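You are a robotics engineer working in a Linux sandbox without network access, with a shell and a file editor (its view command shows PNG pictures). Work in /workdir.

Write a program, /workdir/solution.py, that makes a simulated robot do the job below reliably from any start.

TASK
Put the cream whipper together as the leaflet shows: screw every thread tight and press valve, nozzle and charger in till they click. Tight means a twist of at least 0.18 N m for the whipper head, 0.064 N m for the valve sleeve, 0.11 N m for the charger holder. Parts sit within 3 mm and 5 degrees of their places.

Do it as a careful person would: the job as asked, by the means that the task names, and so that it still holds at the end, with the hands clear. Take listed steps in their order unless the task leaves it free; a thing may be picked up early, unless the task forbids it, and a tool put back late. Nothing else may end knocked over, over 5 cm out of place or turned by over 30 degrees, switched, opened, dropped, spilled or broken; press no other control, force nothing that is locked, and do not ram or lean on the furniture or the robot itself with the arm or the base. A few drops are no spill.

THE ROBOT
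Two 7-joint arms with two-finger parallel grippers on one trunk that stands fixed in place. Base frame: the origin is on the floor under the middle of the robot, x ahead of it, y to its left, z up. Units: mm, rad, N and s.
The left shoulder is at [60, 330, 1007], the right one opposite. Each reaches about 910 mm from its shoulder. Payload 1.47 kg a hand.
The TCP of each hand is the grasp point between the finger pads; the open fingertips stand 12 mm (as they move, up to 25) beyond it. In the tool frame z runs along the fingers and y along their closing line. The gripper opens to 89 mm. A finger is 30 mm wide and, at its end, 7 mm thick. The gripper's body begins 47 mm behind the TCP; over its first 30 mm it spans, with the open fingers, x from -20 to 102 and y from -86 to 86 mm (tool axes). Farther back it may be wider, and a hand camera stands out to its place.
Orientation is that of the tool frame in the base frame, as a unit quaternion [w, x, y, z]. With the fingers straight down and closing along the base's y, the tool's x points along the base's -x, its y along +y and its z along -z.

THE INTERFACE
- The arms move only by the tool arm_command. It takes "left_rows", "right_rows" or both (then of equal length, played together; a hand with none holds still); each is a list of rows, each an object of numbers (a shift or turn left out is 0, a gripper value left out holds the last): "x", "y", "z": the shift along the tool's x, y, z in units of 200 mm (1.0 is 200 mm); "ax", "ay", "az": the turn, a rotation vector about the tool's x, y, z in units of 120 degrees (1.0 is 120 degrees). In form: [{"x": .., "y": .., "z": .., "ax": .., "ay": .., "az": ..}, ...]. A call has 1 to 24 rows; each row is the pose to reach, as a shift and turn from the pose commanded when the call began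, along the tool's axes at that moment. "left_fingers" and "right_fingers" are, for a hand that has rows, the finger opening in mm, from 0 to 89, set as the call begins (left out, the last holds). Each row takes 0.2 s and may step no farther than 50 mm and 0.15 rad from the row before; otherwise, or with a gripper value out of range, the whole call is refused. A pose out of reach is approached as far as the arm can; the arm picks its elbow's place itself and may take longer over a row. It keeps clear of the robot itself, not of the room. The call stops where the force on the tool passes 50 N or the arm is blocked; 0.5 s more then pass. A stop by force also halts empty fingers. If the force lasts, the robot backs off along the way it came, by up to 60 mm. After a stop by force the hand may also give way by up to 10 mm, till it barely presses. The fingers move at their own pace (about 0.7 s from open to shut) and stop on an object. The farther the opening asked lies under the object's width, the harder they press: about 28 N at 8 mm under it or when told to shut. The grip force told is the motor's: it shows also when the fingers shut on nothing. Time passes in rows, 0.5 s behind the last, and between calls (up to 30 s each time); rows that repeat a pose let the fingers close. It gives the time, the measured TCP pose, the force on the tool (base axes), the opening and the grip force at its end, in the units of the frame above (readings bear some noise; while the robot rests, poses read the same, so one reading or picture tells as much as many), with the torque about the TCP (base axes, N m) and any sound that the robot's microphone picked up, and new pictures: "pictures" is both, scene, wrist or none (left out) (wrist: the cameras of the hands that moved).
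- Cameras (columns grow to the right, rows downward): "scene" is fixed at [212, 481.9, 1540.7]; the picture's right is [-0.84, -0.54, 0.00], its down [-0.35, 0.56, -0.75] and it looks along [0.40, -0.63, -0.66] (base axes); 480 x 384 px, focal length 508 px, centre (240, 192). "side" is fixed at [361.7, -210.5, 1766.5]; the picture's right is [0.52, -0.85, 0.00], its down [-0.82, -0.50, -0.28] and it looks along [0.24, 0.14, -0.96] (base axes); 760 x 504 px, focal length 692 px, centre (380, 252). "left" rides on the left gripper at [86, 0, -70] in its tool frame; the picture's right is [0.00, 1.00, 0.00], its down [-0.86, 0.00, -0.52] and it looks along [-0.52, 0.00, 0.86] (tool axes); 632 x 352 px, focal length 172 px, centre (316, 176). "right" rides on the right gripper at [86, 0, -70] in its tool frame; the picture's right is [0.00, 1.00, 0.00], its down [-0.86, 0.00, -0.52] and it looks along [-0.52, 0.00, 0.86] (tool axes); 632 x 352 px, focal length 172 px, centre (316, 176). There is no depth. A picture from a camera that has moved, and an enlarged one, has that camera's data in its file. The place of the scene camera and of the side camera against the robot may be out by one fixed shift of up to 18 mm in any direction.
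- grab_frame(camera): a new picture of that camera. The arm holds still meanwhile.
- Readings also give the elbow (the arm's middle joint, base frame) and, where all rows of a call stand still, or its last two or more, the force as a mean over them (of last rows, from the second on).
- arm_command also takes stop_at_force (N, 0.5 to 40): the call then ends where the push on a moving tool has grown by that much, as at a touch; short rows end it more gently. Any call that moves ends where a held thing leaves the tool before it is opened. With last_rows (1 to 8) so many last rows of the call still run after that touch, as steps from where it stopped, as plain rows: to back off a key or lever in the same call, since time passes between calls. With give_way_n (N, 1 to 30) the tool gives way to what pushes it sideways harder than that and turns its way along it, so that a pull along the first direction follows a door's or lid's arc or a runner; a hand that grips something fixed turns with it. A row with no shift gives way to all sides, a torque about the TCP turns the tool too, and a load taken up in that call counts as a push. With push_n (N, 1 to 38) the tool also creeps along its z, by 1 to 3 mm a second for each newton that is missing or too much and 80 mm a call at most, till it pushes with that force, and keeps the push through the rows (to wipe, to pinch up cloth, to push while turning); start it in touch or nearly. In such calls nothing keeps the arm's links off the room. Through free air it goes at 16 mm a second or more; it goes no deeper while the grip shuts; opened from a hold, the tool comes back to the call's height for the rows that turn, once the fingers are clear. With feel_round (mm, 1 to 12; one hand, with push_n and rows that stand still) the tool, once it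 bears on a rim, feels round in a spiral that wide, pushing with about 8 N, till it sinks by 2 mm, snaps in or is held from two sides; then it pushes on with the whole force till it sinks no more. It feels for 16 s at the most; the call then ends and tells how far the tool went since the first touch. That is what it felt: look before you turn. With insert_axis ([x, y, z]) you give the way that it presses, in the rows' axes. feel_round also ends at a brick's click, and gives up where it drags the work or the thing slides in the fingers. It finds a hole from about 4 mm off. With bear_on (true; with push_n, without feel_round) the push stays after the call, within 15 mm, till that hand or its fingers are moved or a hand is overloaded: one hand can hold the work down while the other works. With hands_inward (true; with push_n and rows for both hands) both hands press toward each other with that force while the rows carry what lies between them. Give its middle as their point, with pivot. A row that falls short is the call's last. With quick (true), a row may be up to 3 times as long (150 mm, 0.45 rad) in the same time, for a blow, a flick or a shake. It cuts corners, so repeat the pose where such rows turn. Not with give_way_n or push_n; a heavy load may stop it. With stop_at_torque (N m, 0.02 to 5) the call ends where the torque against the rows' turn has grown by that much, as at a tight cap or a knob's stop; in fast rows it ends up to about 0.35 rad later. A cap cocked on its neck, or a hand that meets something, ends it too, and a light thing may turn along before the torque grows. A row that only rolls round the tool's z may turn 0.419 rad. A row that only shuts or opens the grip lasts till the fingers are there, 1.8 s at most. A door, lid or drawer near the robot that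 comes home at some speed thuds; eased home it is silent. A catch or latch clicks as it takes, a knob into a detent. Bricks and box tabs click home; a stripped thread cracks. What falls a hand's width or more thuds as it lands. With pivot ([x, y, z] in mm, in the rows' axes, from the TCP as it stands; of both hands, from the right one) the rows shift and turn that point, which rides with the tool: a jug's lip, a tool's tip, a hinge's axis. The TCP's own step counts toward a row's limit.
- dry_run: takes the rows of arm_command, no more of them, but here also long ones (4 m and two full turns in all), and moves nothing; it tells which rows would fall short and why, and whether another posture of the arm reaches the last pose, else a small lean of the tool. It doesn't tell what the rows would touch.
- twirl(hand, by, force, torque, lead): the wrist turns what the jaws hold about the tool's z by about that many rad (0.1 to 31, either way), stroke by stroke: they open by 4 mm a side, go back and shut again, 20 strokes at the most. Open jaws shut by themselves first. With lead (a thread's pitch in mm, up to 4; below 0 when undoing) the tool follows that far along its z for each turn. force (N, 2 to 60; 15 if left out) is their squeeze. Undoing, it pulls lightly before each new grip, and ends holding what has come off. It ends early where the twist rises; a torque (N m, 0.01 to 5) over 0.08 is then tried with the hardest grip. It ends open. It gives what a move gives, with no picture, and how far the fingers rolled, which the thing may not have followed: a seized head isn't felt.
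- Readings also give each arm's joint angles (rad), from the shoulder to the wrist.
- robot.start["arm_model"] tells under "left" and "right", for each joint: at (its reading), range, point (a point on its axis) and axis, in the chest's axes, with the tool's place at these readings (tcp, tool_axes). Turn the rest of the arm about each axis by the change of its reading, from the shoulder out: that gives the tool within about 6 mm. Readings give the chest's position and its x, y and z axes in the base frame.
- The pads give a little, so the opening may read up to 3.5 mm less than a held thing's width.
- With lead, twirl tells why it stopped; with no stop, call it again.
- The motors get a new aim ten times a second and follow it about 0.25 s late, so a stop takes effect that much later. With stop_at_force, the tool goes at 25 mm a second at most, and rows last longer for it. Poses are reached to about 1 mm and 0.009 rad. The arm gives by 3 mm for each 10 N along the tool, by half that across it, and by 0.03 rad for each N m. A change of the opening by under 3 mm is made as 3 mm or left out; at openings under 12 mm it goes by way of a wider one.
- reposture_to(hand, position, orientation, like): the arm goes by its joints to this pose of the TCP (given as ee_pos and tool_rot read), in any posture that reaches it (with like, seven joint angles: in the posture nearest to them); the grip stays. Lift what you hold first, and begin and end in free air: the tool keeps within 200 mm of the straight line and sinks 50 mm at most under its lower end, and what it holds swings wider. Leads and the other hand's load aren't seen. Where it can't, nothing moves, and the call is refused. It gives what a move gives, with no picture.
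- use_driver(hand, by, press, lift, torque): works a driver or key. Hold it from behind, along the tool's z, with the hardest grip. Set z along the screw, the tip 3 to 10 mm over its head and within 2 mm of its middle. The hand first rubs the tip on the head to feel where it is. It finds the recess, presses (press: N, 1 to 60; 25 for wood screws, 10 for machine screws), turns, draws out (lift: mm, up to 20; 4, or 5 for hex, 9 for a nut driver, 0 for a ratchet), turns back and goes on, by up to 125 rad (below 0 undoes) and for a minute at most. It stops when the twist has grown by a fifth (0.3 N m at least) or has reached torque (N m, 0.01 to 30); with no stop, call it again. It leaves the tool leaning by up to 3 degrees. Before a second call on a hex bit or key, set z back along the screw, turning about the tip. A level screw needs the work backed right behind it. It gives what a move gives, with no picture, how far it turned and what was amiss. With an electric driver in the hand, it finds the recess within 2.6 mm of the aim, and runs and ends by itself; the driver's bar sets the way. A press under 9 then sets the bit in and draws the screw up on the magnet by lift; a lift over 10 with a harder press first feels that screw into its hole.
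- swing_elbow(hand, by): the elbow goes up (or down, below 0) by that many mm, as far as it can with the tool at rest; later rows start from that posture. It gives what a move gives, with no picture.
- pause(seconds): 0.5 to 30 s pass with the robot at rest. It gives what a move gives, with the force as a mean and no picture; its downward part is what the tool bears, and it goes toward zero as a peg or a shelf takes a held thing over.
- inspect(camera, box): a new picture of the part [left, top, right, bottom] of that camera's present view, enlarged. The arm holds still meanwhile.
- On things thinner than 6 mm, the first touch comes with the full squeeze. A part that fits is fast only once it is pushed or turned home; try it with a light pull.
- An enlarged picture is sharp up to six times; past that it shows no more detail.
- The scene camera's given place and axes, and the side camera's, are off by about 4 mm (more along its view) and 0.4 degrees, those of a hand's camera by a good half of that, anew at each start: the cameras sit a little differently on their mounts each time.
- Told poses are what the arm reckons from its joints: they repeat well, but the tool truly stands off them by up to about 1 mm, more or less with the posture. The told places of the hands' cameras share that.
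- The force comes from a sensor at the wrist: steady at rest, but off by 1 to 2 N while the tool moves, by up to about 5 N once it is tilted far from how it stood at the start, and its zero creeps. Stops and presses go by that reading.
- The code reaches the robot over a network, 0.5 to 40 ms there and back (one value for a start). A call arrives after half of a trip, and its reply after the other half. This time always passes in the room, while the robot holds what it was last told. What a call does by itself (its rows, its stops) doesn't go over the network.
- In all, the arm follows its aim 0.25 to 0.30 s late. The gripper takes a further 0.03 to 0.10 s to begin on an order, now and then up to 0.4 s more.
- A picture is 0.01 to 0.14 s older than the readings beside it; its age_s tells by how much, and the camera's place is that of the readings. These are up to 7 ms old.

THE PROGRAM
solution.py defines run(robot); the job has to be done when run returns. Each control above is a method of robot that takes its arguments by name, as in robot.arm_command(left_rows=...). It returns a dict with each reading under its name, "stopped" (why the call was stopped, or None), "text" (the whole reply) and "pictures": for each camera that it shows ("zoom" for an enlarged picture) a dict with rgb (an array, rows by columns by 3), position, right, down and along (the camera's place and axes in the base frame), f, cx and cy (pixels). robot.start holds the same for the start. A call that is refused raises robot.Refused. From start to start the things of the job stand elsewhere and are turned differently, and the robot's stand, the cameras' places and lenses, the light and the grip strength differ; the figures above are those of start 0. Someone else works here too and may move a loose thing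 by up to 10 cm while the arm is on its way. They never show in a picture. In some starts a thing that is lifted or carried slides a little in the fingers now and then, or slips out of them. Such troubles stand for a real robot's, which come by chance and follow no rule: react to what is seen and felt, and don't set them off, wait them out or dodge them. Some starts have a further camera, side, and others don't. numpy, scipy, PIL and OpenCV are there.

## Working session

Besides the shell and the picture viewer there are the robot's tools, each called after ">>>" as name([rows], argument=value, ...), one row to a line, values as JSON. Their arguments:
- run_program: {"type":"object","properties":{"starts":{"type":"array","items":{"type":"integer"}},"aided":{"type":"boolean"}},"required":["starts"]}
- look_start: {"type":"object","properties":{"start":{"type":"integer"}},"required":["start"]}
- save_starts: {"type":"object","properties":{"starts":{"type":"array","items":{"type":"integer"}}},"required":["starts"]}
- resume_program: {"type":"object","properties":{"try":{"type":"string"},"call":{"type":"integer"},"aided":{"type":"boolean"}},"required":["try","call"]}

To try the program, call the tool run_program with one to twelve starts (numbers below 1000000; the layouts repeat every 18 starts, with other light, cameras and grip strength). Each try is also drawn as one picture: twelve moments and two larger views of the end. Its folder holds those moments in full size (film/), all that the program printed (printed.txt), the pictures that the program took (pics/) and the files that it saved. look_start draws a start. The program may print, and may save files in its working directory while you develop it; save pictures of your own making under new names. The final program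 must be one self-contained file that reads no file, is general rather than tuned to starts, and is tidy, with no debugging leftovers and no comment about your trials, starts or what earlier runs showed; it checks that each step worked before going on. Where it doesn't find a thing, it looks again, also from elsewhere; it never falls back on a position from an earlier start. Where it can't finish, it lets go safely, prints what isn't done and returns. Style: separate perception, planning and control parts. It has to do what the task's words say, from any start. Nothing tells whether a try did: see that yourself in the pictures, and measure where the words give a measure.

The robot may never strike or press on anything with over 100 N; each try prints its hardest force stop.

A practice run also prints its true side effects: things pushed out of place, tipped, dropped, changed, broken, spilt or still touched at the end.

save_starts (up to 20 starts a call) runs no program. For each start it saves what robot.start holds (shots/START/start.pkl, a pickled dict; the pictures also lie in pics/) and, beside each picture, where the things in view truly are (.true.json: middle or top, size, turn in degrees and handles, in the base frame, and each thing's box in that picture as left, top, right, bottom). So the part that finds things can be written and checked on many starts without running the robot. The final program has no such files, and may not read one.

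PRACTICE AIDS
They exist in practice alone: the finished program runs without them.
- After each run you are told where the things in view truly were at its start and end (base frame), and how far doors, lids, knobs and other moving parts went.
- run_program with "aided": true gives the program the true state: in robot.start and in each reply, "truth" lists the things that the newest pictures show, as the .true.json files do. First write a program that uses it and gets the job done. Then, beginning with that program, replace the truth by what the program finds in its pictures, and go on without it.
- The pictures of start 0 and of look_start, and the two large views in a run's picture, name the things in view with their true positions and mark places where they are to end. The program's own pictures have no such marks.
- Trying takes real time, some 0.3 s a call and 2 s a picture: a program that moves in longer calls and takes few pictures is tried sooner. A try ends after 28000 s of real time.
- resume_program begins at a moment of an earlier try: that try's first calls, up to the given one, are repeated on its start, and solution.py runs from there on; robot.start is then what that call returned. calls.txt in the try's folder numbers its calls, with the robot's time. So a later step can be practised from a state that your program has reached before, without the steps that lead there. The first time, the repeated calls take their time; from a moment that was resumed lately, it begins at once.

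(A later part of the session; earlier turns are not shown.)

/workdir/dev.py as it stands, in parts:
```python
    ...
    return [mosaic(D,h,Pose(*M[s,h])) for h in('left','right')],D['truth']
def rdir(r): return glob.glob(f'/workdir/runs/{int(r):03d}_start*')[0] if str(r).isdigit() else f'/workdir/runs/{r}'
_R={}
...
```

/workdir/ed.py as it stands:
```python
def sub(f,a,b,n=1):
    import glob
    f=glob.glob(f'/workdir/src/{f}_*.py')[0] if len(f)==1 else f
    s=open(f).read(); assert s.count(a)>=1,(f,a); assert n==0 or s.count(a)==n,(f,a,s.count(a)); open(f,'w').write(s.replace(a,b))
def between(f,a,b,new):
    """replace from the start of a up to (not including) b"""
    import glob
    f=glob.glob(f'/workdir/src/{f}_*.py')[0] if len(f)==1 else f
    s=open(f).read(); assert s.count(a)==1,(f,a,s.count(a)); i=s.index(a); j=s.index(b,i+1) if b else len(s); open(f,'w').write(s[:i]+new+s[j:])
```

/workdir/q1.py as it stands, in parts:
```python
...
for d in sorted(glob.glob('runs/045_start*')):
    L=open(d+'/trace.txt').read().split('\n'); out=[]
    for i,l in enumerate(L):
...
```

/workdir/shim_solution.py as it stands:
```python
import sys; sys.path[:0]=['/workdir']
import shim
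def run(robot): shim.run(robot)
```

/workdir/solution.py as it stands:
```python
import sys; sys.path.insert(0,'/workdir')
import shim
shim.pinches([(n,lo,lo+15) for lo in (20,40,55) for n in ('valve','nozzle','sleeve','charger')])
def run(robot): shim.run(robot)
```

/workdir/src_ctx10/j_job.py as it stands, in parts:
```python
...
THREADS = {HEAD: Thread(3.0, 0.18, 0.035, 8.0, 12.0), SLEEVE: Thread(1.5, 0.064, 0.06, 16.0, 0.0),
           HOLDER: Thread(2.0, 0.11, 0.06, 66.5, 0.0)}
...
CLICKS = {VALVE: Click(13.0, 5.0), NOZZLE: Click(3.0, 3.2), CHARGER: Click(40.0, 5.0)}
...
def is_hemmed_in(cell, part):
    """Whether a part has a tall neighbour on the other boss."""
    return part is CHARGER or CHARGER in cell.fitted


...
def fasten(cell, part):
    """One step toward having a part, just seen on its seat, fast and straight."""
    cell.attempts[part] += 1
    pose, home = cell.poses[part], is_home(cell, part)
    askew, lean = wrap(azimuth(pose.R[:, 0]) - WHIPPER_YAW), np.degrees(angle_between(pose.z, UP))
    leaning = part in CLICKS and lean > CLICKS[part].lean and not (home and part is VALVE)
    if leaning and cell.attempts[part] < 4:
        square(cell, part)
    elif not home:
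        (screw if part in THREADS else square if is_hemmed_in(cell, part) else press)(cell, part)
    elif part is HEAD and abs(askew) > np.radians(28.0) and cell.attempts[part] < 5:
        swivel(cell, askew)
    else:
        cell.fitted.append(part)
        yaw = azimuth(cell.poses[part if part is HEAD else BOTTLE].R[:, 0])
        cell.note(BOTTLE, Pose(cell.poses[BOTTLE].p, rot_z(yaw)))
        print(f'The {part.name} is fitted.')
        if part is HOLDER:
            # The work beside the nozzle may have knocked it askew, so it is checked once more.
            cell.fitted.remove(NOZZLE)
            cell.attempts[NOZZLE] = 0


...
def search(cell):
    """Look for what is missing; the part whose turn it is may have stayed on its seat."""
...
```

```bash
cd /workdir && cat > /tmp/e.py <<'E'
from ed import *
sub('j','''        (screw if part in THREADS else square if is_hemmed_in(cell, part) else press)(cell, part)
''','''        pinched = part in CLICKS and (is_hemmed_in(cell, part) or cell.attempts[part] % 2 == 0)
        (screw if part in THREADS else square if pinched else press)(cell, part)
''')
E
PYTHONPATH=. python /tmp/e.py; cp shim_solution.py solution.py; cat dry.py | head -30; cat fin.py
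```

```text
"""Kinematic dry run of the job logic with true poses (no physics, no pictures)."""
import sys,time
from dev import *
import j_job as J, h_cell as H, i_handle as I, g_arm as G
from j_job import *
S=load(0)
def scene(s):
    sc=pk(f'view/scene{s}.pkl'); T=data(s)['truth']; P={}
    for p in PARTS:
        q=Pose(*sc['poses'][p.name]); t=T[p.name]; tilt=np.radians(t['tilt'])
        d=heading(azimuth(q.z)); R=align(q.z,UP*np.cos(tilt)+d*np.sin(tilt))@q.R
        if p is HEAD: R=align(UP,R[:,2])@rot_z(np.radians(t['yaw']))
        c=np.array(t['centre'],float); m=p.middle+([0,9,6] if p is HEAD else 0); q=Pose(c-R@m,R)
        if t['tilt'] in(0,90):
            low=q(p.skin)[:,2].min(); q=q.shifted(UP*((780 if low<785 else 790)-low))
        P[p]=q
    f,l=sc['front'],sc['left']; b=T['board']
    return Room(f,l,*[Pose(*q) for q in pk(f'view/back{s}.pkl')]),Pose(np.r_[b['centre'][:2],780],rot_z(np.radians(b['yaw']+90))),P
class Robot:
    class Refused(Exception): pass
    start=S
def setpose(a,p,q=None):
    a.aim=p; a.readings[a.side+'_ee_pos']=p.p; a.readings[a.side+'_tool_rot']=np.roll(Rotation.from_matrix(p.R).as_quat(),1)
    q=a.kinematics.inverse(p,0.,0.)
    if q is None: print('   NO IK',p.p)
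    else: a.readings[a.side+'_joint angles']=q
ROWS=[0]
def follow(a,poses,fingers=None,**o):
    setpose(a,poses[-1]); ROWS[0]+=len(poses)+2.5
    if fingers is not None: a.readings[a.side+'_grip_width']=fingers; a.readings[a.side+'_grip_force']=0
"""last seen truth of each run: python fin.py RUN"""
import sys,glob
from dev import *
for d in sorted(glob.glob(f'/workdir/runs/{int(sys.argv[1]):03d}_start*'),key=lambda d:int(d.split('start')[-1])):
    R=pk(d+'/dev.pkl'); T=R['views'][-1]['truth']
    print(d.split('_')[-1],' '.join('%s z%d t%d'%(k[:3],T[k]['centre'][2],T[k]['tilt']) for k in('bottle','seal','head','valve','sleeve','nozzle','charger','holder') if k in T))
```

>>> run_program(starts=[86,87,88,89,90,91,92,93,94,95,96,97], aided=true)

```text
start 86: the program ran to its end; ended at 1065 s after 620 calls; force stops 0; side effects: none; picture: runs/055_start86/film.png
truly, at the start (base frame, mm): whipper bottle middle [661.0, -144.0, 847.0], turned -82.0 degrees; red seal middle [741.0, -31.0, 785.0], turned -120.0 degrees; whipper head middle [647.0, 96.0, 810.0], turned -36.0 degrees; blue valve middle [519.0, -7.0, 787.0], turned 119.0 degrees; valve sleeve middle [610.0, -76.0, 791.0], turned 98.0 degrees; star nozzle middle [726.0, 137.0, 799.0], turned 128.0 degrees; cream charger middle [607.0, 298.0, 789.0], turned 111.0 degrees; charger holder middle [524.0, 36.0, 793.0], turned 47.0 degrees
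truly, at the end (base frame, mm): whipper bottle middle [628.0, -290.0, 847.0], turned -83.0 degrees; red seal middle [628.0, -290.0, 913.0], turned -98.0 degrees; whipper head middle [636.0, -287.0, 920.0], turned -73.0 degrees; blue valve middle [623.0, -274.0, 941.0], turned -96.0 degrees; valve sleeve middle [623.0, -274.0, 946.0], turned -72.0 degrees; star nozzle middle [623.0, -274.0, 974.0], turned -103.0 degrees; cream charger middle [632.0, -304.0, 964.0], turned -97.0 degrees; charger holder middle [632.0, -304.0, 966.0], turned -75.0 degrees
truly, parts that move: kitchen scale tare button slides from 0 (shut) to 2 (open) mm: -0 at the start, -0 to -0 on the way, -0 at the end; blender speed dial turns from 0 (shut) to 135 (open) degrees: 0 at the start, 0 to 0 on the way, 0 at the end

start 87: the program ran to its end; ended at 1055 s after 637 calls; force stops 0; side effects: none; picture: runs/055_start87/film.png
truly, at the start (base frame, mm): whipper bottle middle [658.0, -165.0, 847.0], turned -74.0 degrees; red seal middle [557.0, -202.0, 785.0], turned 78.0 degrees; whipper head middle [514.0, -58.0, 800.0], turned 81.0 degrees; blue valve middle [676.0, -86.0, 787.0], turned 116.0 degrees; valve sleeve middle [721.0, -65.0, 791.0], turned 73.0 degrees; star nozzle middle [480.0, 21.0, 788.0], turned -178.0 degrees; cream charger middle [477.0, 102.0, 789.0], turned 48.0 degrees; charger holder middle [467.0, 197.0, 793.0], turned -86.0 degrees; whipper parts board middle [595.0, 75.0, 794.0], turned -90.0 degrees
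truly, at the end (base frame, mm): whipper bottle middle [578.0, -335.0, 847.0], turned -74.0 degrees; red seal middle [579.0, -335.0, 913.0], turned 26.0 degrees; whipper head middle [587.0, -336.0, 920.0], turned -96.0 degrees; blue valve middle [580.0, -319.0, 941.0], turned -87.0 degrees; valve sleeve middle [580.0, -319.0, 946.0], turned -56.0 degrees; star nozzle middle [580.0, -319.0, 974.0], turned -118.0 degrees; cream charger middle [577.0, -349.0, 964.0], turned -135.0 degrees; charger holder middle [577.0, -349.0, 966.0], turned -114.0 degrees
truly, parts that move: kitchen scale tare button slides from 0 (shut) to 2 (open) mm: -0 at the start, -0 to -0 on the way, -0 at the end; blender speed dial turns from 0 (shut) to 135 (open) degrees: 0 at the start, 0 to 0 on the way, 0 at the end

start 88: the program ran to its end; ended at 1173 s after 697 calls; force stops 0; side effects: none; picture: runs/055_start88/film.png
truly, at the start (base frame, mm): whipper bottle middle [710.0, -231.0, 847.0], turned -81.0 degrees; red seal middle [552.0, 184.0, 785.0], turned -18.0 degrees; whipper head middle [597.0, -152.0, 800.0], turned -4.0 degrees; blue valve middle [582.0, 10.0, 797.0], turned 81.0 degrees; valve sleeve middle [652.0, -39.0, 801.0], turned -2.0 degrees; star nozzle middle [509.0, 20.0, 788.0], turned -177.0 degrees; cream charger middle [614.0, 168.0, 789.0], turned 79.0 degrees; charger holder middle [513.0, -26.0, 793.0], turned 155.0 degrees; whipper parts board middle [662.0, 12.0, 794.0], turned -90.0 degrees
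truly, at the end (base frame, mm): whipper bottle middle [623.0, -289.0, 847.0], turned -93.0 degrees; red seal middle [624.0, -290.0, 913.0], turned -42.0 degrees; whipper head middle [631.0, -292.0, 920.0], turned -110.0 degrees; blue valve middle [629.0, -274.0, 941.0], turned -98.0 degrees; valve sleeve middle [629.0, -274.0, 946.0], turned -125.0 degrees; star nozzle middle [629.0, -274.0, 974.0], turned -89.0 degrees; cream charger middle [618.0, -302.0, 964.0], turned -100.0 degrees; charger holder middle [618.0, -303.0, 966.0], turned -96.0 degrees
truly, parts that move: kitchen scale tare button slides from 0 (shut) to 2 (open) mm: -0 at the start, -0 to -0 on the way, -0 at the end; blender speed dial turns from 0 (shut) to 135 (open) degrees: 0 at the start, 0 to 0 on the way, 0 at the end

start 89: the program ran to its end; ended at 991 s after 609 calls; force stops 0; side effects: none; picture: runs/055_start89/film.png
truly, at the start (base frame, mm): whipper bottle middle [646.0, -125.0, 847.0], turned -110.0 degrees; red seal middle [504.0, -60.0, 785.0], turned 132.0 degrees; whipper head middle [657.0, 260.0, 800.0], turned 28.0 degrees; blue valve middle [497.0, 254.0, 787.0], turned 69.0 degrees; valve sleeve middle [717.0, 5.0, 791.0], turned -164.0 degrees; star nozzle middle [571.0, -46.0, 788.0], turned 53.0 degrees; cream charger middle [558.0, -120.0, 789.0], turned -145.0 degrees; charger holder middle [502.0, 71.0, 799.0], turned 147.0 degrees
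truly, at the end (base frame, mm): whipper bottle middle [575.0, -334.0, 847.0], turned -119.0 degrees; red seal middle [576.0, -334.0, 913.0], turned 135.0 degrees; whipper head middle [584.0, -336.0, 920.0], turned -107.0 degrees; blue valve middle [580.0, -318.0, 941.0], turned -118.0 degrees; valve sleeve middle [580.0, -318.0, 946.0], turned -112.0 degrees; star nozzle middle [580.0, -319.0, 974.0], turned -86.0 degrees; cream charger middle [571.0, -348.0, 964.0], turned -109.0 degrees; charger holder middle [571.0, -347.0, 966.0], turned -92.0 degrees
truly, parts that move: kitchen scale tare button slides from 0 (shut) to 2 (open) mm: -0 at the start, -0 to -0 on the way, -0 at the end; blender speed dial turns from 0 (shut) to 135 (open) degrees: 0 at the start, 0 to 0 on the way, 0 at the end

start 90: the program ran to its end; ended at 1039 s after 624 calls; force stops 0; side effects: none; picture: runs/055_start90/film.png
truly, at the start (base frame, mm): whipper bottle middle [659.0, -172.0, 847.0], turned -69.0 degrees; red seal middle [489.0, -59.0, 785.0], turned 77.0 degrees; whipper head middle [666.0, -51.0, 802.0], turned -10.0 degrees; blue valve middle [707.0, 148.0, 787.0], turned 72.0 degrees; valve sleeve middle [546.0, -48.0, 791.0], turned -157.0 degrees; star nozzle middle [686.0, 213.0, 788.0], turned 165.0 degrees; cream charger middle [561.0, 47.0, 799.0], turned 178.0 degrees; charger holder middle [647.0, 53.0, 804.0], turned -111.0 degrees; whipper parts board middle [595.0, 75.0, 794.0], turned -90.0 degrees
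truly, at the end (base frame, mm): whipper bottle middle [577.0, -336.0, 847.0], turned -107.0 degrees; red seal middle [578.0, -336.0, 913.0], turned 44.0 degrees; whipper head middle [586.0, -337.0, 920.0], turned -96.0 degrees; blue valve middle [579.0, -320.0, 941.0], turned -88.0 degrees; valve sleeve middle [579.0, -320.0, 946.0], turned -104.0 degrees; star nozzle middle [579.0, -320.0, 974.0], turned -113.0 degrees; cream charger middle [576.0, -351.0, 964.0], turned -105.0 degrees; charger holder middle [576.0, -351.0, 966.0], turned -84.0 degrees
truly, parts that move: kitchen scale tare button slides from 0 (shut) to 2 (open) mm: -0 at the start, -0 to -0 on the way, -0 at the end; blender speed dial turns from 0 (shut) to 135 (open) degrees: 0 at the start, 0 to 0 on the way, 0 at the end

start 91: the program ran to its end; ended at 989 s after 680 calls; force stops 0; side effects: none; picture: runs/055_start91/film.png
truly, at the start (base frame, mm): whipper bottle middle [708.0, -292.0, 847.0], turned -96.0 degrees; red seal middle [531.0, -135.0, 785.0], turned -108.0 degrees; whipper head middle [686.0, -177.0, 800.0], turned 105.0 degrees; blue valve middle [600.0, -190.0, 787.0], turned 88.0 degrees; valve sleeve middle [693.0, 129.0, 791.0], turned 126.0 degrees; star nozzle middle [609.0, 109.0, 788.0], turned 143.0 degrees; cream charger middle [542.0, 27.0, 789.0], turned 171.0 degrees; charger holder middle [726.0, 74.0, 803.0], turned 98.0 degrees; whipper parts board middle [648.0, -33.0, 794.0], turned -91.0 degrees
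truly, at the end (base frame, mm): whipper bottle middle [626.0, -290.0, 847.0], turned -93.0 degrees; red seal middle [627.0, -290.0, 913.0], turned -175.0 degrees; whipper head middle [635.0, -290.0, 920.0], turned -94.0 degrees; blue valve middle [777.0, -248.0, 791.0], turned -62.0 degrees; valve sleeve middle [636.0, 25.0, 801.0], turned 45.0 degrees; star nozzle middle [596.0, -17.0, 798.0], turned 90.0 degrees; cream charger middle [676.0, -376.0, 789.0], turned 45.0 degrees; charger holder middle [614.0, -399.0, 794.0], turned -135.0 degrees; whipper parts board middle [648.0, -33.0, 794.0], turned -91.0 degrees; leaflet middle [893.0, -266.0, 913.0], turned -89.0 degrees
truly, parts that move: kitchen scale tare button slides from 0 (shut) to 2 (open) mm: -0 at the start, -0 to -0 on the way, -0 at the end; blender speed dial turns from 0 (shut) to 135 (open) degrees: 0 at the start, 0 to 0 on the way, 0 at the end

start 92: the program ran to its end; ended at 1381 s after 759 calls; force stops 0; side effects: none; picture: runs/055_start92/film.png
truly, at the start (base frame, mm): whipper bottle middle [611.0, -212.0, 847.0], turned -86.0 degrees; red seal middle [491.0, -156.0, 785.0], turned 5.0 degrees; whipper head middle [612.0, -6.0, 810.0], turned 124.0 degrees; blue valve middle [466.0, 182.0, 787.0], turned 81.0 degrees; valve sleeve middle [671.0, -85.0, 791.0], turned 152.0 degrees; star nozzle middle [465.0, 89.0, 798.0], turned -19.0 degrees; cream charger middle [553.0, 183.0, 789.0], turned -9.0 degrees; charger holder middle [660.0, 106.0, 793.0], turned -13.0 degrees; whipper parts board middle [545.0, 25.0, 794.0], turned -90.0 degrees; kitchen scale tare button middle [704.0, 65.0, 799.0], slid to -0.0 (shut 0.0, open 2.0)
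truly, at the end (base frame, mm): whipper bottle middle [526.0, -367.0, 847.0], turned -123.0 degrees; red seal middle [526.0, -366.0, 913.0], turned -14.0 degrees; whipper head middle [535.0, -368.0, 920.0], turned -95.0 degrees; blue valve middle [528.0, -351.0, 941.0], turned -151.0 degrees; valve sleeve middle [528.0, -351.0, 946.0], turned -105.0 degrees; star nozzle middle [528.0, -351.0, 974.0], turned -111.0 degrees; cream charger middle [525.0, -381.0, 963.0], turned -173.0 degrees; charger holder middle [525.0, -381.0, 966.0], turned -19.0 degrees; freezer door middle [618.0, 608.0, 1265.0], turned to 0.0 degrees (shut 0.0, open 112.0)
truly, parts that move: kitchen scale tare button slides from 0 (shut) to 2 (open) mm: -0 at the start, -0 to -0 on the way, -0 at the end; freezer door turns from 0 (shut) to 112 (open) degrees: 0 at the start, 0 to 0 on the way, 0 at the end; blender speed dial turns from 0 (shut) to 135 (open) degrees: 0 at the start, 0 to 0 on the way, 0 at the end; pulse button slides from 0 (shut) to 3 (open) mm: -0 at the start, -0 to -0 on the way, -0 at the end

start 93: the program ran to its end; ended at 1070 s after 634 calls; force stops 0; side effects: none; picture: runs/055_start93/film.png
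truly, at the start (base frame, mm): whipper bottle middle [711.0, -235.0, 847.0], turned -111.0 degrees; red seal middle [662.0, -58.0, 795.0], turned 132.0 degrees; whipper head middle [664.0, -138.0, 800.0], turned 89.0 degrees; blue valve middle [511.0, 136.0, 787.0], turned 127.0 degrees; valve sleeve middle [618.0, 161.0, 791.0], turned -20.0 degrees; star nozzle middle [531.0, 67.0, 788.0], turned -8.0 degrees; cream charger middle [671.0, 179.0, 789.0], turned -131.0 degrees; charger holder middle [556.0, -113.0, 794.0], turned -127.0 degrees
truly, at the end (base frame, mm): whipper bottle middle [624.0, -292.0, 847.0], turned -115.0 degrees; red seal middle [624.0, -291.0, 913.0], turned 142.0 degrees; whipper head middle [633.0, -290.0, 920.0], turned -73.0 degrees; blue valve middle [619.0, -277.0, 941.0], turned -74.0 degrees; valve sleeve middle [619.0, -277.0, 946.0], turned -163.0 degrees; star nozzle middle [620.0, -277.0, 974.0], turned 72.0 degrees; cream charger middle [628.0, -306.0, 964.0], turned -75.0 degrees; charger holder middle [628.0, -306.0, 966.0], turned -137.0 degrees
truly, parts that move: kitchen scale tare button slides from 0 (shut) to 2 (open) mm: -0 at the start, -0 to -0 on the way, -0 at the end; blender speed dial turns from 0 (shut) to 135 (open) degrees: 0 at the start, 0 to 0 on the way, 0 at the end

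start 94: the program ran to its end; ended at 840 s after 502 calls; force stops 0; side effects: none; picture: runs/055_start94/film.png
truly, at the start (base frame, mm): whipper bottle middle [620.0, -285.0, 847.0], turned -76.0 degrees; red seal middle [636.0, -163.0, 785.0], turned 90.0 degrees; whipper head middle [479.0, -123.0, 807.0], turned -8.0 degrees; blue valve middle [704.0, -163.0, 787.0], turned 74.0 degrees; valve sleeve middle [580.0, 22.0, 801.0], turned -10.0 degrees; star nozzle middle [510.0, 118.0, 788.0], turned 118.0 degrees; cream charger middle [541.0, -10.0, 799.0], turned 0.0 degrees; charger holder middle [487.0, -225.0, 794.0], turned -142.0 degrees; whipper parts board middle [572.0, -16.0, 794.0], turned -91.0 degrees; kitchen scale tare button middle [754.0, 15.0, 799.0], slid to -0.0 (shut 0.0, open 2.0)
truly, at the end (base frame, mm): whipper bottle middle [532.0, -365.0, 847.0], turned -78.0 degrees; red seal middle [532.0, -365.0, 913.0], turned 116.0 degrees; whipper head middle [541.0, -363.0, 920.0], turned -72.0 degrees; blue valve middle [527.0, -350.0, 941.0], turned -59.0 degrees; valve sleeve middle [527.0, -350.0, 946.0], turned -71.0 degrees; star nozzle middle [527.0, -350.0, 974.0], turned 35.0 degrees; cream charger middle [537.0, -379.0, 963.0], turned -97.0 degrees; charger holder middle [537.0, -379.0, 966.0], turned 1.0 degrees; freezer door middle [668.0, 558.0, 1265.0], turned to 0.0 degrees (shut 0.0, open 112.0)
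truly, parts that move: kitchen scale tare button slides from 0 (shut) to 2 (open) mm: -0 at the start, -0 to -0 on the way, -0 at the end; freezer door turns from 0 (shut) to 112 (open) degrees: 0 at the start, 0 to 0 on the way, 0 at the end; blender speed dial turns from 0 (shut) to 135 (open) degrees: 0 at the start, 0 to 0 on the way, 0 at the end

start 95: the program ran to its end; ended at 979 s after 603 calls; force stops 0; side effects: none; picture: runs/055_start95/film.png
truly, at the start (base frame, mm): whipper bottle middle [597.0, -176.0, 847.0], turned -92.0 degrees; red seal middle [518.0, -201.0, 785.0], turned -20.0 degrees; whipper head middle [630.0, 11.0, 810.0], turned -134.0 degrees; blue valve middle [631.0, 234.0, 787.0], turned 110.0 degrees; valve sleeve middle [523.0, -108.0, 791.0], turned -73.0 degrees; star nozzle middle [444.0, 79.0, 788.0], turned -178.0 degrees; cream charger middle [674.0, -72.0, 789.0], turned 147.0 degrees; charger holder middle [570.0, 236.0, 794.0], turned 71.0 degrees; whipper parts board middle [545.0, 75.0, 794.0], turned -90.0 degrees
truly, at the end (base frame, mm): whipper bottle middle [530.0, -367.0, 847.0], turned -101.0 degrees; red seal middle [530.0, -367.0, 913.0], turned -45.0 degrees; whipper head middle [537.0, -371.0, 920.0], turned -118.0 degrees; blue valve middle [537.0, -353.0, 941.0], turned -101.0 degrees; valve sleeve middle [537.0, -353.0, 946.0], turned -119.0 degrees; star nozzle middle [537.0, -353.0, 974.0], turned -143.0 degrees; cream charger middle [522.0, -380.0, 964.0], turned -130.0 degrees; charger holder middle [523.0, -380.0, 966.0], turned 111.0 degrees
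truly, parts that move: kitchen scale tare button slides from 0 (shut) to 2 (open) mm: -0 at the start, -0 to -0 on the way, -0 at the end; blender speed dial turns from 0 (shut) to 135 (open) degrees: 0 at the start, 0 to 0 on the way, 0 at the end; pulse button slides from 0 (shut) to 3 (open) mm: -0 at the start, -0 to -0 on the way, -0 at the end

start 96: the program ran to its end; ended at 1228 s after 701 calls; force stops 0; side effects: none; picture: runs/055_start96/film.png
truly, at the start (base frame, mm): whipper bottle middle [670.0, -125.0, 847.0], turned -111.0 degrees; red seal middle [560.0, -31.0, 785.0], turned 66.0 degrees; whipper head middle [528.0, 120.0, 804.0], turned 134.0 degrees; blue valve middle [750.0, 128.0, 787.0], turned -7.0 degrees; valve sleeve middle [688.0, -23.0, 791.0], turned -22.0 degrees; star nozzle middle [576.0, 259.0, 788.0], turned 96.0 degrees; cream charger middle [700.0, 267.0, 789.0], turned 145.0 degrees; charger holder middle [646.0, 157.0, 803.0], turned -113.0 degrees; whipper parts board middle [645.0, 125.0, 794.0], turned -90.0 degrees
truly, at the end (base frame, mm): whipper bottle middle [627.0, -291.0, 847.0], turned -114.0 degrees; red seal middle [627.0, -291.0, 913.0], turned 82.0 degrees; whipper head middle [635.0, -293.0, 920.0], turned -99.0 degrees; blue valve middle [629.0, -276.0, 941.0], turned -115.0 degrees; valve sleeve middle [629.0, -276.0, 946.0], turned -97.0 degrees; star nozzle middle [629.0, -276.0, 974.0], turned -73.0 degrees; cream charger middle [624.0, -306.0, 963.0], turned -33.0 degrees; charger holder middle [624.0, -306.0, 966.0], turned -115.0 degrees
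truly, parts that move: kitchen scale tare button slides from 0 (shut) to 2 (open) mm: -0 at the start, -0 to -0 on the way, -0 at the end; blender speed dial turns from 0 (shut) to 135 (open) degrees: 0 at the start, 0 to 0 on the way, 0 at the end; pulse button slides from 0 (shut) to 3 (open) mm: -0 at the start, -0 to -0 on the way, -0 at the end

start 97: the program ran to its end; ended at 1050 s after 633 calls; force stops 0; side effects: none; picture: runs/055_start97/film.png
truly, at the start (base frame, mm): whipper bottle middle [625.0, -49.0, 847.0], turned -75.0 degrees; red seal middle [621.0, 66.0, 793.0], turned -4.0 degrees; whipper head middle [509.0, -66.0, 800.0], turned 162.0 degrees; blue valve middle [738.0, 184.0, 787.0], turned -56.0 degrees; valve sleeve middle [461.0, 224.0, 791.0], turned 8.0 degrees; star nozzle middle [491.0, 189.0, 788.0], turned -150.0 degrees; cream charger middle [546.0, 268.0, 799.0], turned -105.0 degrees; charger holder middle [702.0, 276.0, 793.0], turned -15.0 degrees; whipper parts board middle [595.0, 175.0, 794.0], turned -90.0 degrees; kitchen scale tare button middle [754.0, 215.0, 799.0], slid to -0.0 (shut 0.0, open 2.0)
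truly, at the end (base frame, mm): whipper bottle middle [577.0, -335.0, 847.0], turned -74.0 degrees; red seal middle [577.0, -335.0, 913.0], turned -45.0 degrees; whipper head middle [586.0, -336.0, 920.0], turned -97.0 degrees; blue valve middle [579.0, -319.0, 941.0], turned 97.0 degrees; valve sleeve middle [579.0, -319.0, 946.0], turned 72.0 degrees; star nozzle middle [579.0, -319.0, 974.0], turned -69.0 degrees; cream charger middle [575.0, -349.0, 964.0], turned -62.0 degrees; charger holder middle [575.0, -349.0, 966.0], turned -22.0 degrees
truly, parts that move: kitchen scale tare button slides from 0 (shut) to 2 (open) mm: -0 at the start, -0 to -0 on the way, -0 at the end; blender speed dial turns from 0 (shut) to 135 (open) degrees: 0 at the start, 0 to 0 on the way, 0 at the end; pulse button slides from 0 (shut) to 3 (open) mm: -0 at the start, -0 to -0 on the way, -0 at the end
```

```bash
cd /workdir; python fin.py 55 | awk '{print}' | cut -c1-130; grep -E ">> (Setback|While|Not)|heard (thud|crack|pop)|lower False|PRESS|CRASH" runs/055_start*/log.txt | sed 's/runs.055_start//; s/.log.txt: *[0-9]*//' | cut -c1-110
```

```text
start86 bot z847 t0 sea z913 t0 hea z920 t0 val z941 t0 sle z946 t0 noz z974 t0 cha z964 t1 hol z966 t0
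start87 bot z847 t0 sea z913 t0 hea z920 t0 val z941 t0 sle z946 t0 noz z974 t1 cha z964 t1 hol z966 t0
start88 bot z848 t0 sea z913 t0 hea z920 t0 val z941 t0 sle z946 t0 noz z974 t0 cha z964 t1 hol z966 t0
start89 bot z848 t0 sea z913 t0 hea z920 t0 val z941 t0 sle z946 t0 noz z974 t1 cha z964 t1 hol z966 t0
start90 bot z848 t0 sea z913 t0 hea z920 t0 val z941 t0 sle z946 t0 noz z974 t1 cha z964 t0 hol z966 t0
start91 bot z847 t0 sea z913 t0 hea z920 t0 val z791 t180 sle z801 t90 noz z798 t90 cha z789 t90 hol z794 t90
start92 bot z847 t0 sea z913 t0 hea z920 t0 val z941 t0 sle z946 t0 noz z974 t0 cha z963 t0 hol z966 t0
start93 bot z848 t0 sea z913 t0 hea z920 t0 val z941 t0 sle z946 t0 noz z974 t2 cha z964 t1 hol z966 t0
start94 bot z848 t0 sea z913 t0 hea z920 t0 val z941 t0 sle z946 t0 noz z974 t0 cha z963 t0 hol z966 t0
start95 bot z848 t0 sea z913 t0 hea z920 t0 val z941 t0 sle z946 t0 noz z974 t1 cha z964 t1 hol z966 t0
start96 bot z848 t0 sea z913 t0 hea z920 t0 val z941 t0 sle z946 t0 noz z974 t0 cha z964 t0 hol z966 t0
start97 bot z848 t0 sea z913 t0 hea z920 t0 val z941 t0 sle z946 t0 noz z974 t0 cha z964 t1 hol z966 t0
86 #132 >> Setback: stopped in row 14 (left hand): the held thing left the tool.
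87 #75 >> Setback: stopped in row 13 (right hand): the held thing left the tool.
87 #106 >> Setback: stopped in row 6 (right hand): the held thing left the tool.
87 #164 >> Setback: stopped in row 4 (right hand): the held thing left the tool.
87 #483 >> Setback: stopped in row 20 (right hand): the held thing left the tool.
87 #500 >> Setback: stopped in row 3 (right hand): the held thing left the tool.
88 #89 >> Setback: stopped in row 15 (right hand): the held thing left the tool.
88 #369 >> Setback: stopped in row 17 (right hand): the held thing left the tool.
88 #388 >> Setback: the valve cannot be grasped.
90 #337 PRESS swivel 0.59
91 #401 >> Setback: stopped in row 14 (right hand): the held thing left the tool.
91 #423 >> Setback: the valve cannot be grasped.
91 #428 >> Setback: the valve cannot be grasped.
91 #500 >> Setback: not found: valve.
91 #540 >> Setback: the valve cannot be grasped.
91 #544 >> Setback: the valve cannot be grasped.
91 #617 >> Setback: not found: valve.
91 #621 >> Setback: the valve cannot be grasped.
91 #662 >> Setback: the valve cannot be grasped.
91 #676 >> Setback: the valve cannot be grasped.
91 #680 >> Setback: the valve cannot be grasped.
92 #131 >> Setback: stopped in row 6 (right hand): the held thing left the tool.
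92 #244 >> Setback: stopped in row 3 (right hand): the held thing left the tool.
92 #261 >> Setback: stopped in row 7 (right hand): the held thing left the tool.
92 #283 >> Setback: the head is not where it was.
92 #401 PRESS swivel 0.67
92 #443 PRESS valve
92 #453 PRESS square
92 #468 PRESS valve
92 #493 >> Setback: stopped in row 21 (right hand): the held thing left the tool.
92 #611 PRESS square
93 #349 >> Setback: the sleeve cannot be fitted as it is held.
93 #495 PRESS square
95 #113 >> Setback: the nozzle has moved.
96 #321 PRESS seal
96 #440 PRESS square
```

```bash
cd /workdir && grep -n "" runs/055_start91/log.txt | sed -n '/head is fitted/,$p' | cut -d: -f2- | cut -c1-150 | head -70
```

```text
  662 #388 >> The head is fitted.
  662 #388 -
  672 #392   see valve at [680.7 -98.6 796.8] tilt90 az2 ERR[-0.3 -0.6 -0.2] t90 s0.93 [390, 392]
  672 #392 PICK right valve cost0.0 open27 lean0
  676 #395   confirm valve at [680.8 -98.2 796.8] tilt90 az1 ERR[-0.2 -0.2 -0.2] t90
  683 #399   holds w13.6 f26.4
  688 #400   STOP stopped in row 14 (right hand): the held thing left the tool ['take_route', 'travel', 'put_on']
  689 #401 >> Setback: stopped in row 14 (right hand): the held thing left the tool.
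  690 #402 -
  706 #410   see valve at [ 777.4 -247.6  791. ] tilt0 az-0 ERR[ 0.4  0.4 -0. ] t180 s0.86 [405, 410]
  713 #415   see valve at [ 778.  -252.1  791.5] tilt128 az104 ERR[ 1.  -4.1  0.5] t180 s0.79 [412, 415]
  731 #423 -
  731 #423 >> Setback: the valve cannot be grasped.
  731 #423 -
  739 #428   whipper s0.66 head at [ 635.5 -289.9  920. ] tilt0 az-93 ERR[ 0.5  0.1 -0. ] t0 dyaw1
  739 #428   see valve at [ 627.6 -273.4  929.6] tilt3 az-93 ERR[-149.4  -25.4  138.6] t180 s0.60 [426, 428]
  739 #428 -
  739 #428 >> Setback: the valve cannot be grasped.
  739 #428 -
  756 #432   whipper s0.67 head at [ 635.1 -289.9  919.9] tilt0 az-94 ERR[ 0.1  0.1 -0.1] t0 dyaw0
  756 #432   see valve NONE [430, 432]
  760 #436   whipper s0.64 head at [ 634.8 -290.1  919.9] tilt0 az-96 ERR[-0.2 -0.1 -0.1] t0 dyaw-2
  760 #436   see valve NONE [434, 436]
  760 #436 SURVEY
  792 #500 >> Setback: not found: valve.
  792 #500 -
  800 #505   whipper s0.65 head at [ 635.3 -290.3  919.9] tilt0 az-93 ERR[ 0.3 -0.3 -0.1] t0 dyaw1
  800 #505   see valve NONE [502, 505]
  806 #510   whipper s0.65 head at [ 635.1 -290.   919.9] tilt0 az-94 ERR[ 0.1  0.  -0.1] t0 dyaw-0
  806 #510   see valve NONE [507, 510]
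  806 #510 SURVEY
  815 #535   survey bottle at [ 626.2 -289.4  847.4] tilt0 az-94 ERR[0.2 0.6 0.4] t0
  815 #535   survey sleeve at [636.3  25.2 801. ] tilt90 az-45 ERR[ 0.3  0.2 -0. ] t90
  815 #535   survey nozzle at [596.2 -17.7 799. ] tilt90 az0 ERR[ 0.2 -0.7  1. ] t90
  815 #535   survey charger at [ 675.9 -376.4  789. ] tilt90 az-45 ERR[-0.1 -0.4 -0. ] t90
  815 #535   survey holder at [ 613.9 -398.8  793.3] tilt90 az-45 ERR[-0.1  0.2 -0.7] t90
  815 #535   survey seal at [ 626.1 -289.3  912.9] tilt0 az-94 ERR[-0.9  0.7 -0.1] t0
  815 #535   survey head at [ 635.1 -290.   919.9] tilt0 az-94 ERR[ 0.1  0.  -0.1] t0 dyaw-0
  815 #535   survey valve at [ 777.8 -247.1  788.4] tilt175 az-12 ERR[ 0.8  0.9 -2.6] t180
  815 #535   room 496.0 183.5 [890.6  95.5 780. ] [ 792.6 -137.7  780. ] [646.6 -32.3 780. ]
  815 #535 -
  827 #540   see valve at [ 777.  -248.8  791. ] tilt180 az-131 ERR[-0.  -0.8 -0. ] t180 s0.79 [537, 540]
  827 #540 -
  827 #540 >> Setback: the valve cannot be grasped.
  827 #540 -
  838 #544   whipper s0.67 head at [ 635.3 -290.4  919.9] tilt0 az-94 ERR[ 0.3 -0.4 -0.1] t0 dyaw0
  838 #544   see valve at [ 627.5 -274.4  929.7] tilt6 az-94 ERR[-149.5  -26.4  138.7] t180 s0.66 [542, 544]
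  838 #544 -
  838 #544 >> Setback: the valve cannot be grasped.
  838 #544 -
  859 #548   whipper s0.67 head at [ 635.1 -290.2  919.9] tilt0 az-94 ERR[ 0.1 -0.2 -0.1] t0 dyaw0
  859 #548   see valve NONE [546, 548]
  863 #552   whipper s0.63 head at [ 635.  -290.3  919.9] tilt0 az-95 ERR[ 0.  -0.3 -0.1] t0 dyaw-1
  863 #552   see valve NONE [550, 552]
  863 #552 SURVEY
  895 #617 >> Setback: not found: valve.
  895 #617 -
  902 #621   whipper s0.66 head at [ 635.5 -289.8  919.9] tilt0 az-94 ERR[ 0.5  0.2 -0.1] t0 dyaw0
  902 #621   see valve at [ 627.7 -273.4  929.5] tilt4 az-94 ERR[-149.3  -25.4  138.5] t180 s0.64 [619, 621]
  902 #621 -
  902 #621 >> Setback: the valve cannot be grasped.
  902 #621 -
  922 #626   whipper s0.67 head at [ 635.2 -289.9  919.9] tilt0 az-94 ERR[ 0.2  0.1 -0.1] t0 dyaw0
  922 #626   see valve NONE [624, 626]
  927 #631   whipper s0.64 head at [ 635.  -290.3  919.9] tilt0 az-97 ERR[-0.  -0.3 -0.1] t0 dyaw-3
  927 #631   see valve NONE [628, 631]
  927 #631 SURVEY
  938 #657   survey bottle at [ 626.2 -289.5  847.4] tilt0 az-97 ERR[0.2 0.5 0.4] t0
  938 #657   survey sleeve at [636.3  25.2 801. ] tilt90 az-45 ERR[ 0.3  0.2 -0. ] t90
  938 #657   survey nozzle at [596.2 -17.7 799. ] tilt90 az0 ERR[ 0.2 -0.7  1. ] t90
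```

```bash
cd /workdir && cat > sl.py <<'E'
"""slips: where from, where to"""
import sys,glob,re
from dev import *
for d in sorted(sum([glob.glob(f'/workdir/runs/{int(r):03d}_start*') for r in sys.argv[1:]],[])):
    try: L=open(d+'/log.txt').read().split('\n'); Tr={int(l.split()[0]):l for l in open(d+'/trace.txt') if l[0].isdigit()}
    except: continue
    part=None
    for i,l in enumerate(L):
        m=re.search(r'PICK (\w+) (\w+)',l)
        if m: part=m[2]
        if 'Setback' in l and ('left the tool' in l or 'slipped' in l):
            n=int(re.search(r'#(\d+)',l)[1]); k=max(k for k in Tr if k<=n and 'left the tool' in Tr[k] or k==1 or k==min(Tr))
            p=np.array(re.search(r'p\[(.*?)\]',Tr[k])[1].split(),float); k0=max(j for j in Tr if j<k and Tr[j].split()[2]==Tr[k].split()[2]); p0=np.array(re.search(r'p\[(.*?)\]',Tr[k0])[1].split(),float)
            for l2 in L[i:]:
                m=re.search(r'(see|survey) %s at \[(.*?)\].*ERR\[(.*?)\] t(\d+)'%part,l2)
                if m: q=np.array(m[2].split(),float)-np.array(m[3].split(),float); break
            else: q=p*np.nan; m=[0]*5
            print(d[-11:].replace('_start',':'),part,Tr[k].split()[4][-8:],'from',p0.round(),'at',p.round(),re.search(r' l\d+',Tr[k])[0],'went',(q-p)[:2].round(),'|%.0f|'%np.linalg.norm((q-p)[:2]),'t',m[4])
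E
python sl.py 44 45 52 55 | sed 's/\. */ /g'
```

```text
044:44 holder fit_next from [ 723 -228 832 ] at [ 736 -307 883 ]  l46 went [-75 208 ] |221| t 90
044:44 holder put_away from [ 618 -340 1058 ] at [ 663 -392 839 ]  l0 went [-19 14 ] |24| t 90
044:44 holder fit_next from [ 643 -410 832 ] at [ 643 -410 851 ]  l64 went [-23 -44 ] |50| t 90Traceback (most recent call last):
  File "/workdir/sl.py", line 13, in <module>
    p=np.array(re.search(r'p\[(.*?)\]',Tr[k])[1].split(),float); k0=max(j for j in Tr if j<k and Tr[j].split()[2]==Tr[k].split()[2]); p0=np.array(re.search(r'p\[(.*?)\]',Tr[k0])[1].split(),float)
                                                                    ~~~^^^^^^^^^^^^^^^^^^^^^^^^^^^^^^^^^^^^^^^^^^^^^^^^^^^^^^^^^^^^^
ValueError: max() iterable argument is empty
```

```bash
cd /workdir && sed -i "s/k=max(k for k in Tr if k<=n and 'left the tool' in Tr\[k\] or k==1 or k==min(Tr))/k=max(k for k in Tr if k<=n and Tr[k].split()[3]=='arm_c')/" sl.py && python sl.py 44 45 52 55 | sed 's/\. */ /g'
```

```text
044:44 holder fit_next from [ 723 -228 832 ] at [ 736 -307 883 ]  l46 went [-75 208 ] |221| t 90
044:44 holder put_away from [ 618 -340 1058 ] at [ 663 -392 839 ]  l0 went [-19 14 ] |24| t 90
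044:44 holder fit_next from [ 643 -410 832 ] at [ 643 -410 851 ]  l64 went [-23 -44 ] |50| t 90
044:45 nozzle ck<relay from [650 139 808 ] at [649 139 831 ]  l9 went [-3 2 ] |3| t 99
044:45 sleeve fit_next from [ 662 -118 892 ] at [ 663 -359 909 ]  l90 went [ 46 172 ] |178| t 90
044:46 sleeve wn<relay from [458 269 833 ] at [535 146 835 ]  l7 went [-11 12 ] |17| t 90
044:46 nozzle ck<relay from [516 76 806 ] at [515 76 831 ]  l0 went [ -436 -1287 ] |1359| t 90
044:46 valve fit_next from [566 1 830 ] at [ 650 -196 831 ]  l0 went [-10 -8 ] |13| t 180
044:47 bottle put_away from [615 -85 936 ] at [ 602 -186 944 ]  l1 went [ 3 22 ] |22| t 0
044:47 sleeve wn<relay from [606 317 831 ] at [607 217 843 ]  l0 went [-27 34 ] |44| t 90
044:47 holder wn<relay from [638 92 842 ] at [605 83 839 ]  l4 went [9 3 ] |9| t 90
044:50 head ck<relay from [642 88 819 ] at [642 89 844 ]  l7 went [6 7 ] |9| t 0
044:50 holder wn<relay from [ 699 -362 831 ] at [ 618 -392 832 ]  l0 went [-2 2 ] |3| t 90
044:50 seal fit_next from [736 -34 831 ] at [ 639 -368 898 ]  l15 went [50 3 ] |50| t 0
044:54 bottle put_away from [ 659 -173 938 ] at [ 580 -335 941 ]  l0 went [4 8 ] |9| t 0
044:54 charger fit_next from [561 51 840 ] at [ 670 -368 930 ]  l17 went [  6 -42 ] |42| t 90
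044:54 holder fit_next from [ 637 -179 831 ] at [ 684 -352 915 ]  l5 went [-27 -34 ] |43| t 90
045:56 bottle e_bottle from [ 611 -212 923 ] at [ 611 -212 940 ]  l0 went [-0 -0 ] |0| t 0
045:56 bottle put_away from [ 611 -213 936 ] at [ 589 -254 942 ]  l0 went [13 23 ] |27| t 0
045:56 bottle put_away from [ 602 -230 937 ] at [ 575 -282 943 ]  l1 went [10 20 ] |22| t 0
045:56 bottle e_bottle from [ 585 -262 923 ] at [ 586 -262 940 ]  l0 went [-2 -1 ] |2| t 0
045:56 charger fit_next from [522 -54 840 ] at [ 621 -396 884 ]  l11 went [-33 1 ] |33| t 90
045:56 holder fit_next from [ 585 -117 831 ] at [ 636 -238 830 ]  l0 went [-28 30 ] |41| t 90
045:57 charger wn<relay from [670 178 830 ] at [700 20 851 ]  l24 went [ 0 50 ] |50| t 90
045:60 bottle put_away from [ 669 -126 937 ] at [ 658 -170 942 ]  l1 went [ 6 23 ] |23| t 0
045:60 nozzle wn<relay from [584 260 831 ] at [585 260 831 ]  l0 went [-2 -4 ] |4| t 99
045:60 holder wn<relay from [596 83 842 ] at [596 83 842 ]  l0 went [10 -2 ] |10| t 90
045:62 charger fit_next from [ 586 -119 834 ] at [ 696 -206 847 ]  l9 went [-38 -12 ] |40| t 90
045:65 charger wn<relay from [539 198 841 ] at [536 144 840 ]  l6 went [ 4 20 ] |20| t 90
045:65 holder fit_next from [668 -88 832 ] at [ 684 -184 831 ]  l0 went [-9 0 ] |9| t 90
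045:66 sleeve fit_next from [ 738 -316 860 ] at [ 738 -329 859 ]  l62 went [-125 -15 ] |126| t 90
045:66 holder fit_next from [ 697 -177 831 ] at [ 738 -253 843 ]  l0 went [-29 7 ] |30| t 90
045:66 holder fit_next from [ 711 -238 833 ] at [ 738 -362 838 ]  l0 went [114 23 ] |117| t 90
052:68 charger fit_next from [ 684 -158 807 ] at [ 683 -158 831 ]  l0 went [-1 -9 ] |9| t 90
052:69 valve l<put_on from [688 -73 835 ] at [ 688 -346 894 ]  l0 went [51 88 ] |102| t 90
052:70 sleeve l<put_on from [659 -38 841 ] at [ 736 -308 869 ]  l39 went [-42 -17 ] |45| t 90
052:70 sleeve l<put_on from [ 694 -344 853 ] at [ 696 -351 864 ]  l91 went [ 104 -103 ] |147| t 90
052:70 charger l<put_on from [ 610 -433 851 ] at [ 601 -408 991 ]  l90 went [27 11 ] |29| t 90
052:71 bottle put_down from [ 646 -126 937 ] at [ 626 -188 941 ]  l0 went [ 8 24 ] |25| t 0
052:71 bottle put_down from [ 634 -164 936 ] at [ 598 -276 944 ]  l1 went [ 6 24 ] |25| t 0
052:71 bottle put_down from [ 604 -252 936 ] at [ 594 -285 943 ]  l1 went [ 6 22 ] |23| t 0
052:71 bottle put_down from [ 600 -263 937 ] at [ 584 -314 941 ]  l0 went [ 7 24 ] |25| t 0
052:71 sleeve l<put_on from [653 -34 831 ] at [ 687 -351 877 ]  l34 went [-37 -60 ] |70| t 90
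052:75 holder put_down from [ 655 -432 832 ] at [ 654 -432 831 ]  l0 went [3 4 ] |5| t 90
052:77 valve l<put_on from [551 87 840 ] at [ 635 -268 866 ]  l0 went [-23 57 ] |62| t 90
052:78 valve l<put_on from [625 -23 831 ] at [ 736 -356 858 ]  l0 went [-59 -21 ] |63| t 90
055:86 nozzle put_down from [731 123 844 ] at [702 78 838 ]  l0 went [16 15 ] |22| t 90
055:87 bottle put_down from [ 658 -165 937 ] at [ 617 -255 944 ]  l1 went [ 9 22 ] |23| t 0
055:87 seal put_down from [ 556 -202 831 ] at [ 589 -160 833 ]  l0 went [-8 -9 ] |12| t 0
055:87 charger put_down from [574 68 840 ] at [592 61 841 ]  l0 went [-15 -2 ] |15| t 90
055:87 charger l<put_on from [ 670 -371 868 ] at [ 593 -435 906 ]  l90 went [38 28 ] |47| t 90
055:87 charger fit_next from [ 648 -406 807 ] at [ 647 -406 831 ]  l0 went [-23 -24 ] |33| t 90
055:88 seal put_down from [547 187 831 ] at [ 658 -101 854 ]  l0 went [-2 18 ] |18| t 0
055:88 valve l<put_on from [580 -6 840 ] at [ 701 -162 840 ]  l0 went [-90 4 ] |90| t 90
055:91 valve l<put_on from [697 -99 840 ] at [ 728 -298 878 ]  l19 went [49 50 ] |70| t 180
055:92 charger put_down from [552 180 830 ] at [536 99 843 ]  l0 went [ 3 46 ] |46| t 71
055:92 head fit_next from [619 -0 820 ] at [619 -1 843 ]  l0 went [-7 -5 ] |9| t 0
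055:92 head l<put_on from [ 636 -271 869 ] at [ 613 -316 910 ]  l0 went [ 77 -88 ] |117| t 180
055:92 sleeve l<put_on from [674 -77 831 ] at [ 598 -425 906 ]  l90 went [18 68 ] |70| t 90
```

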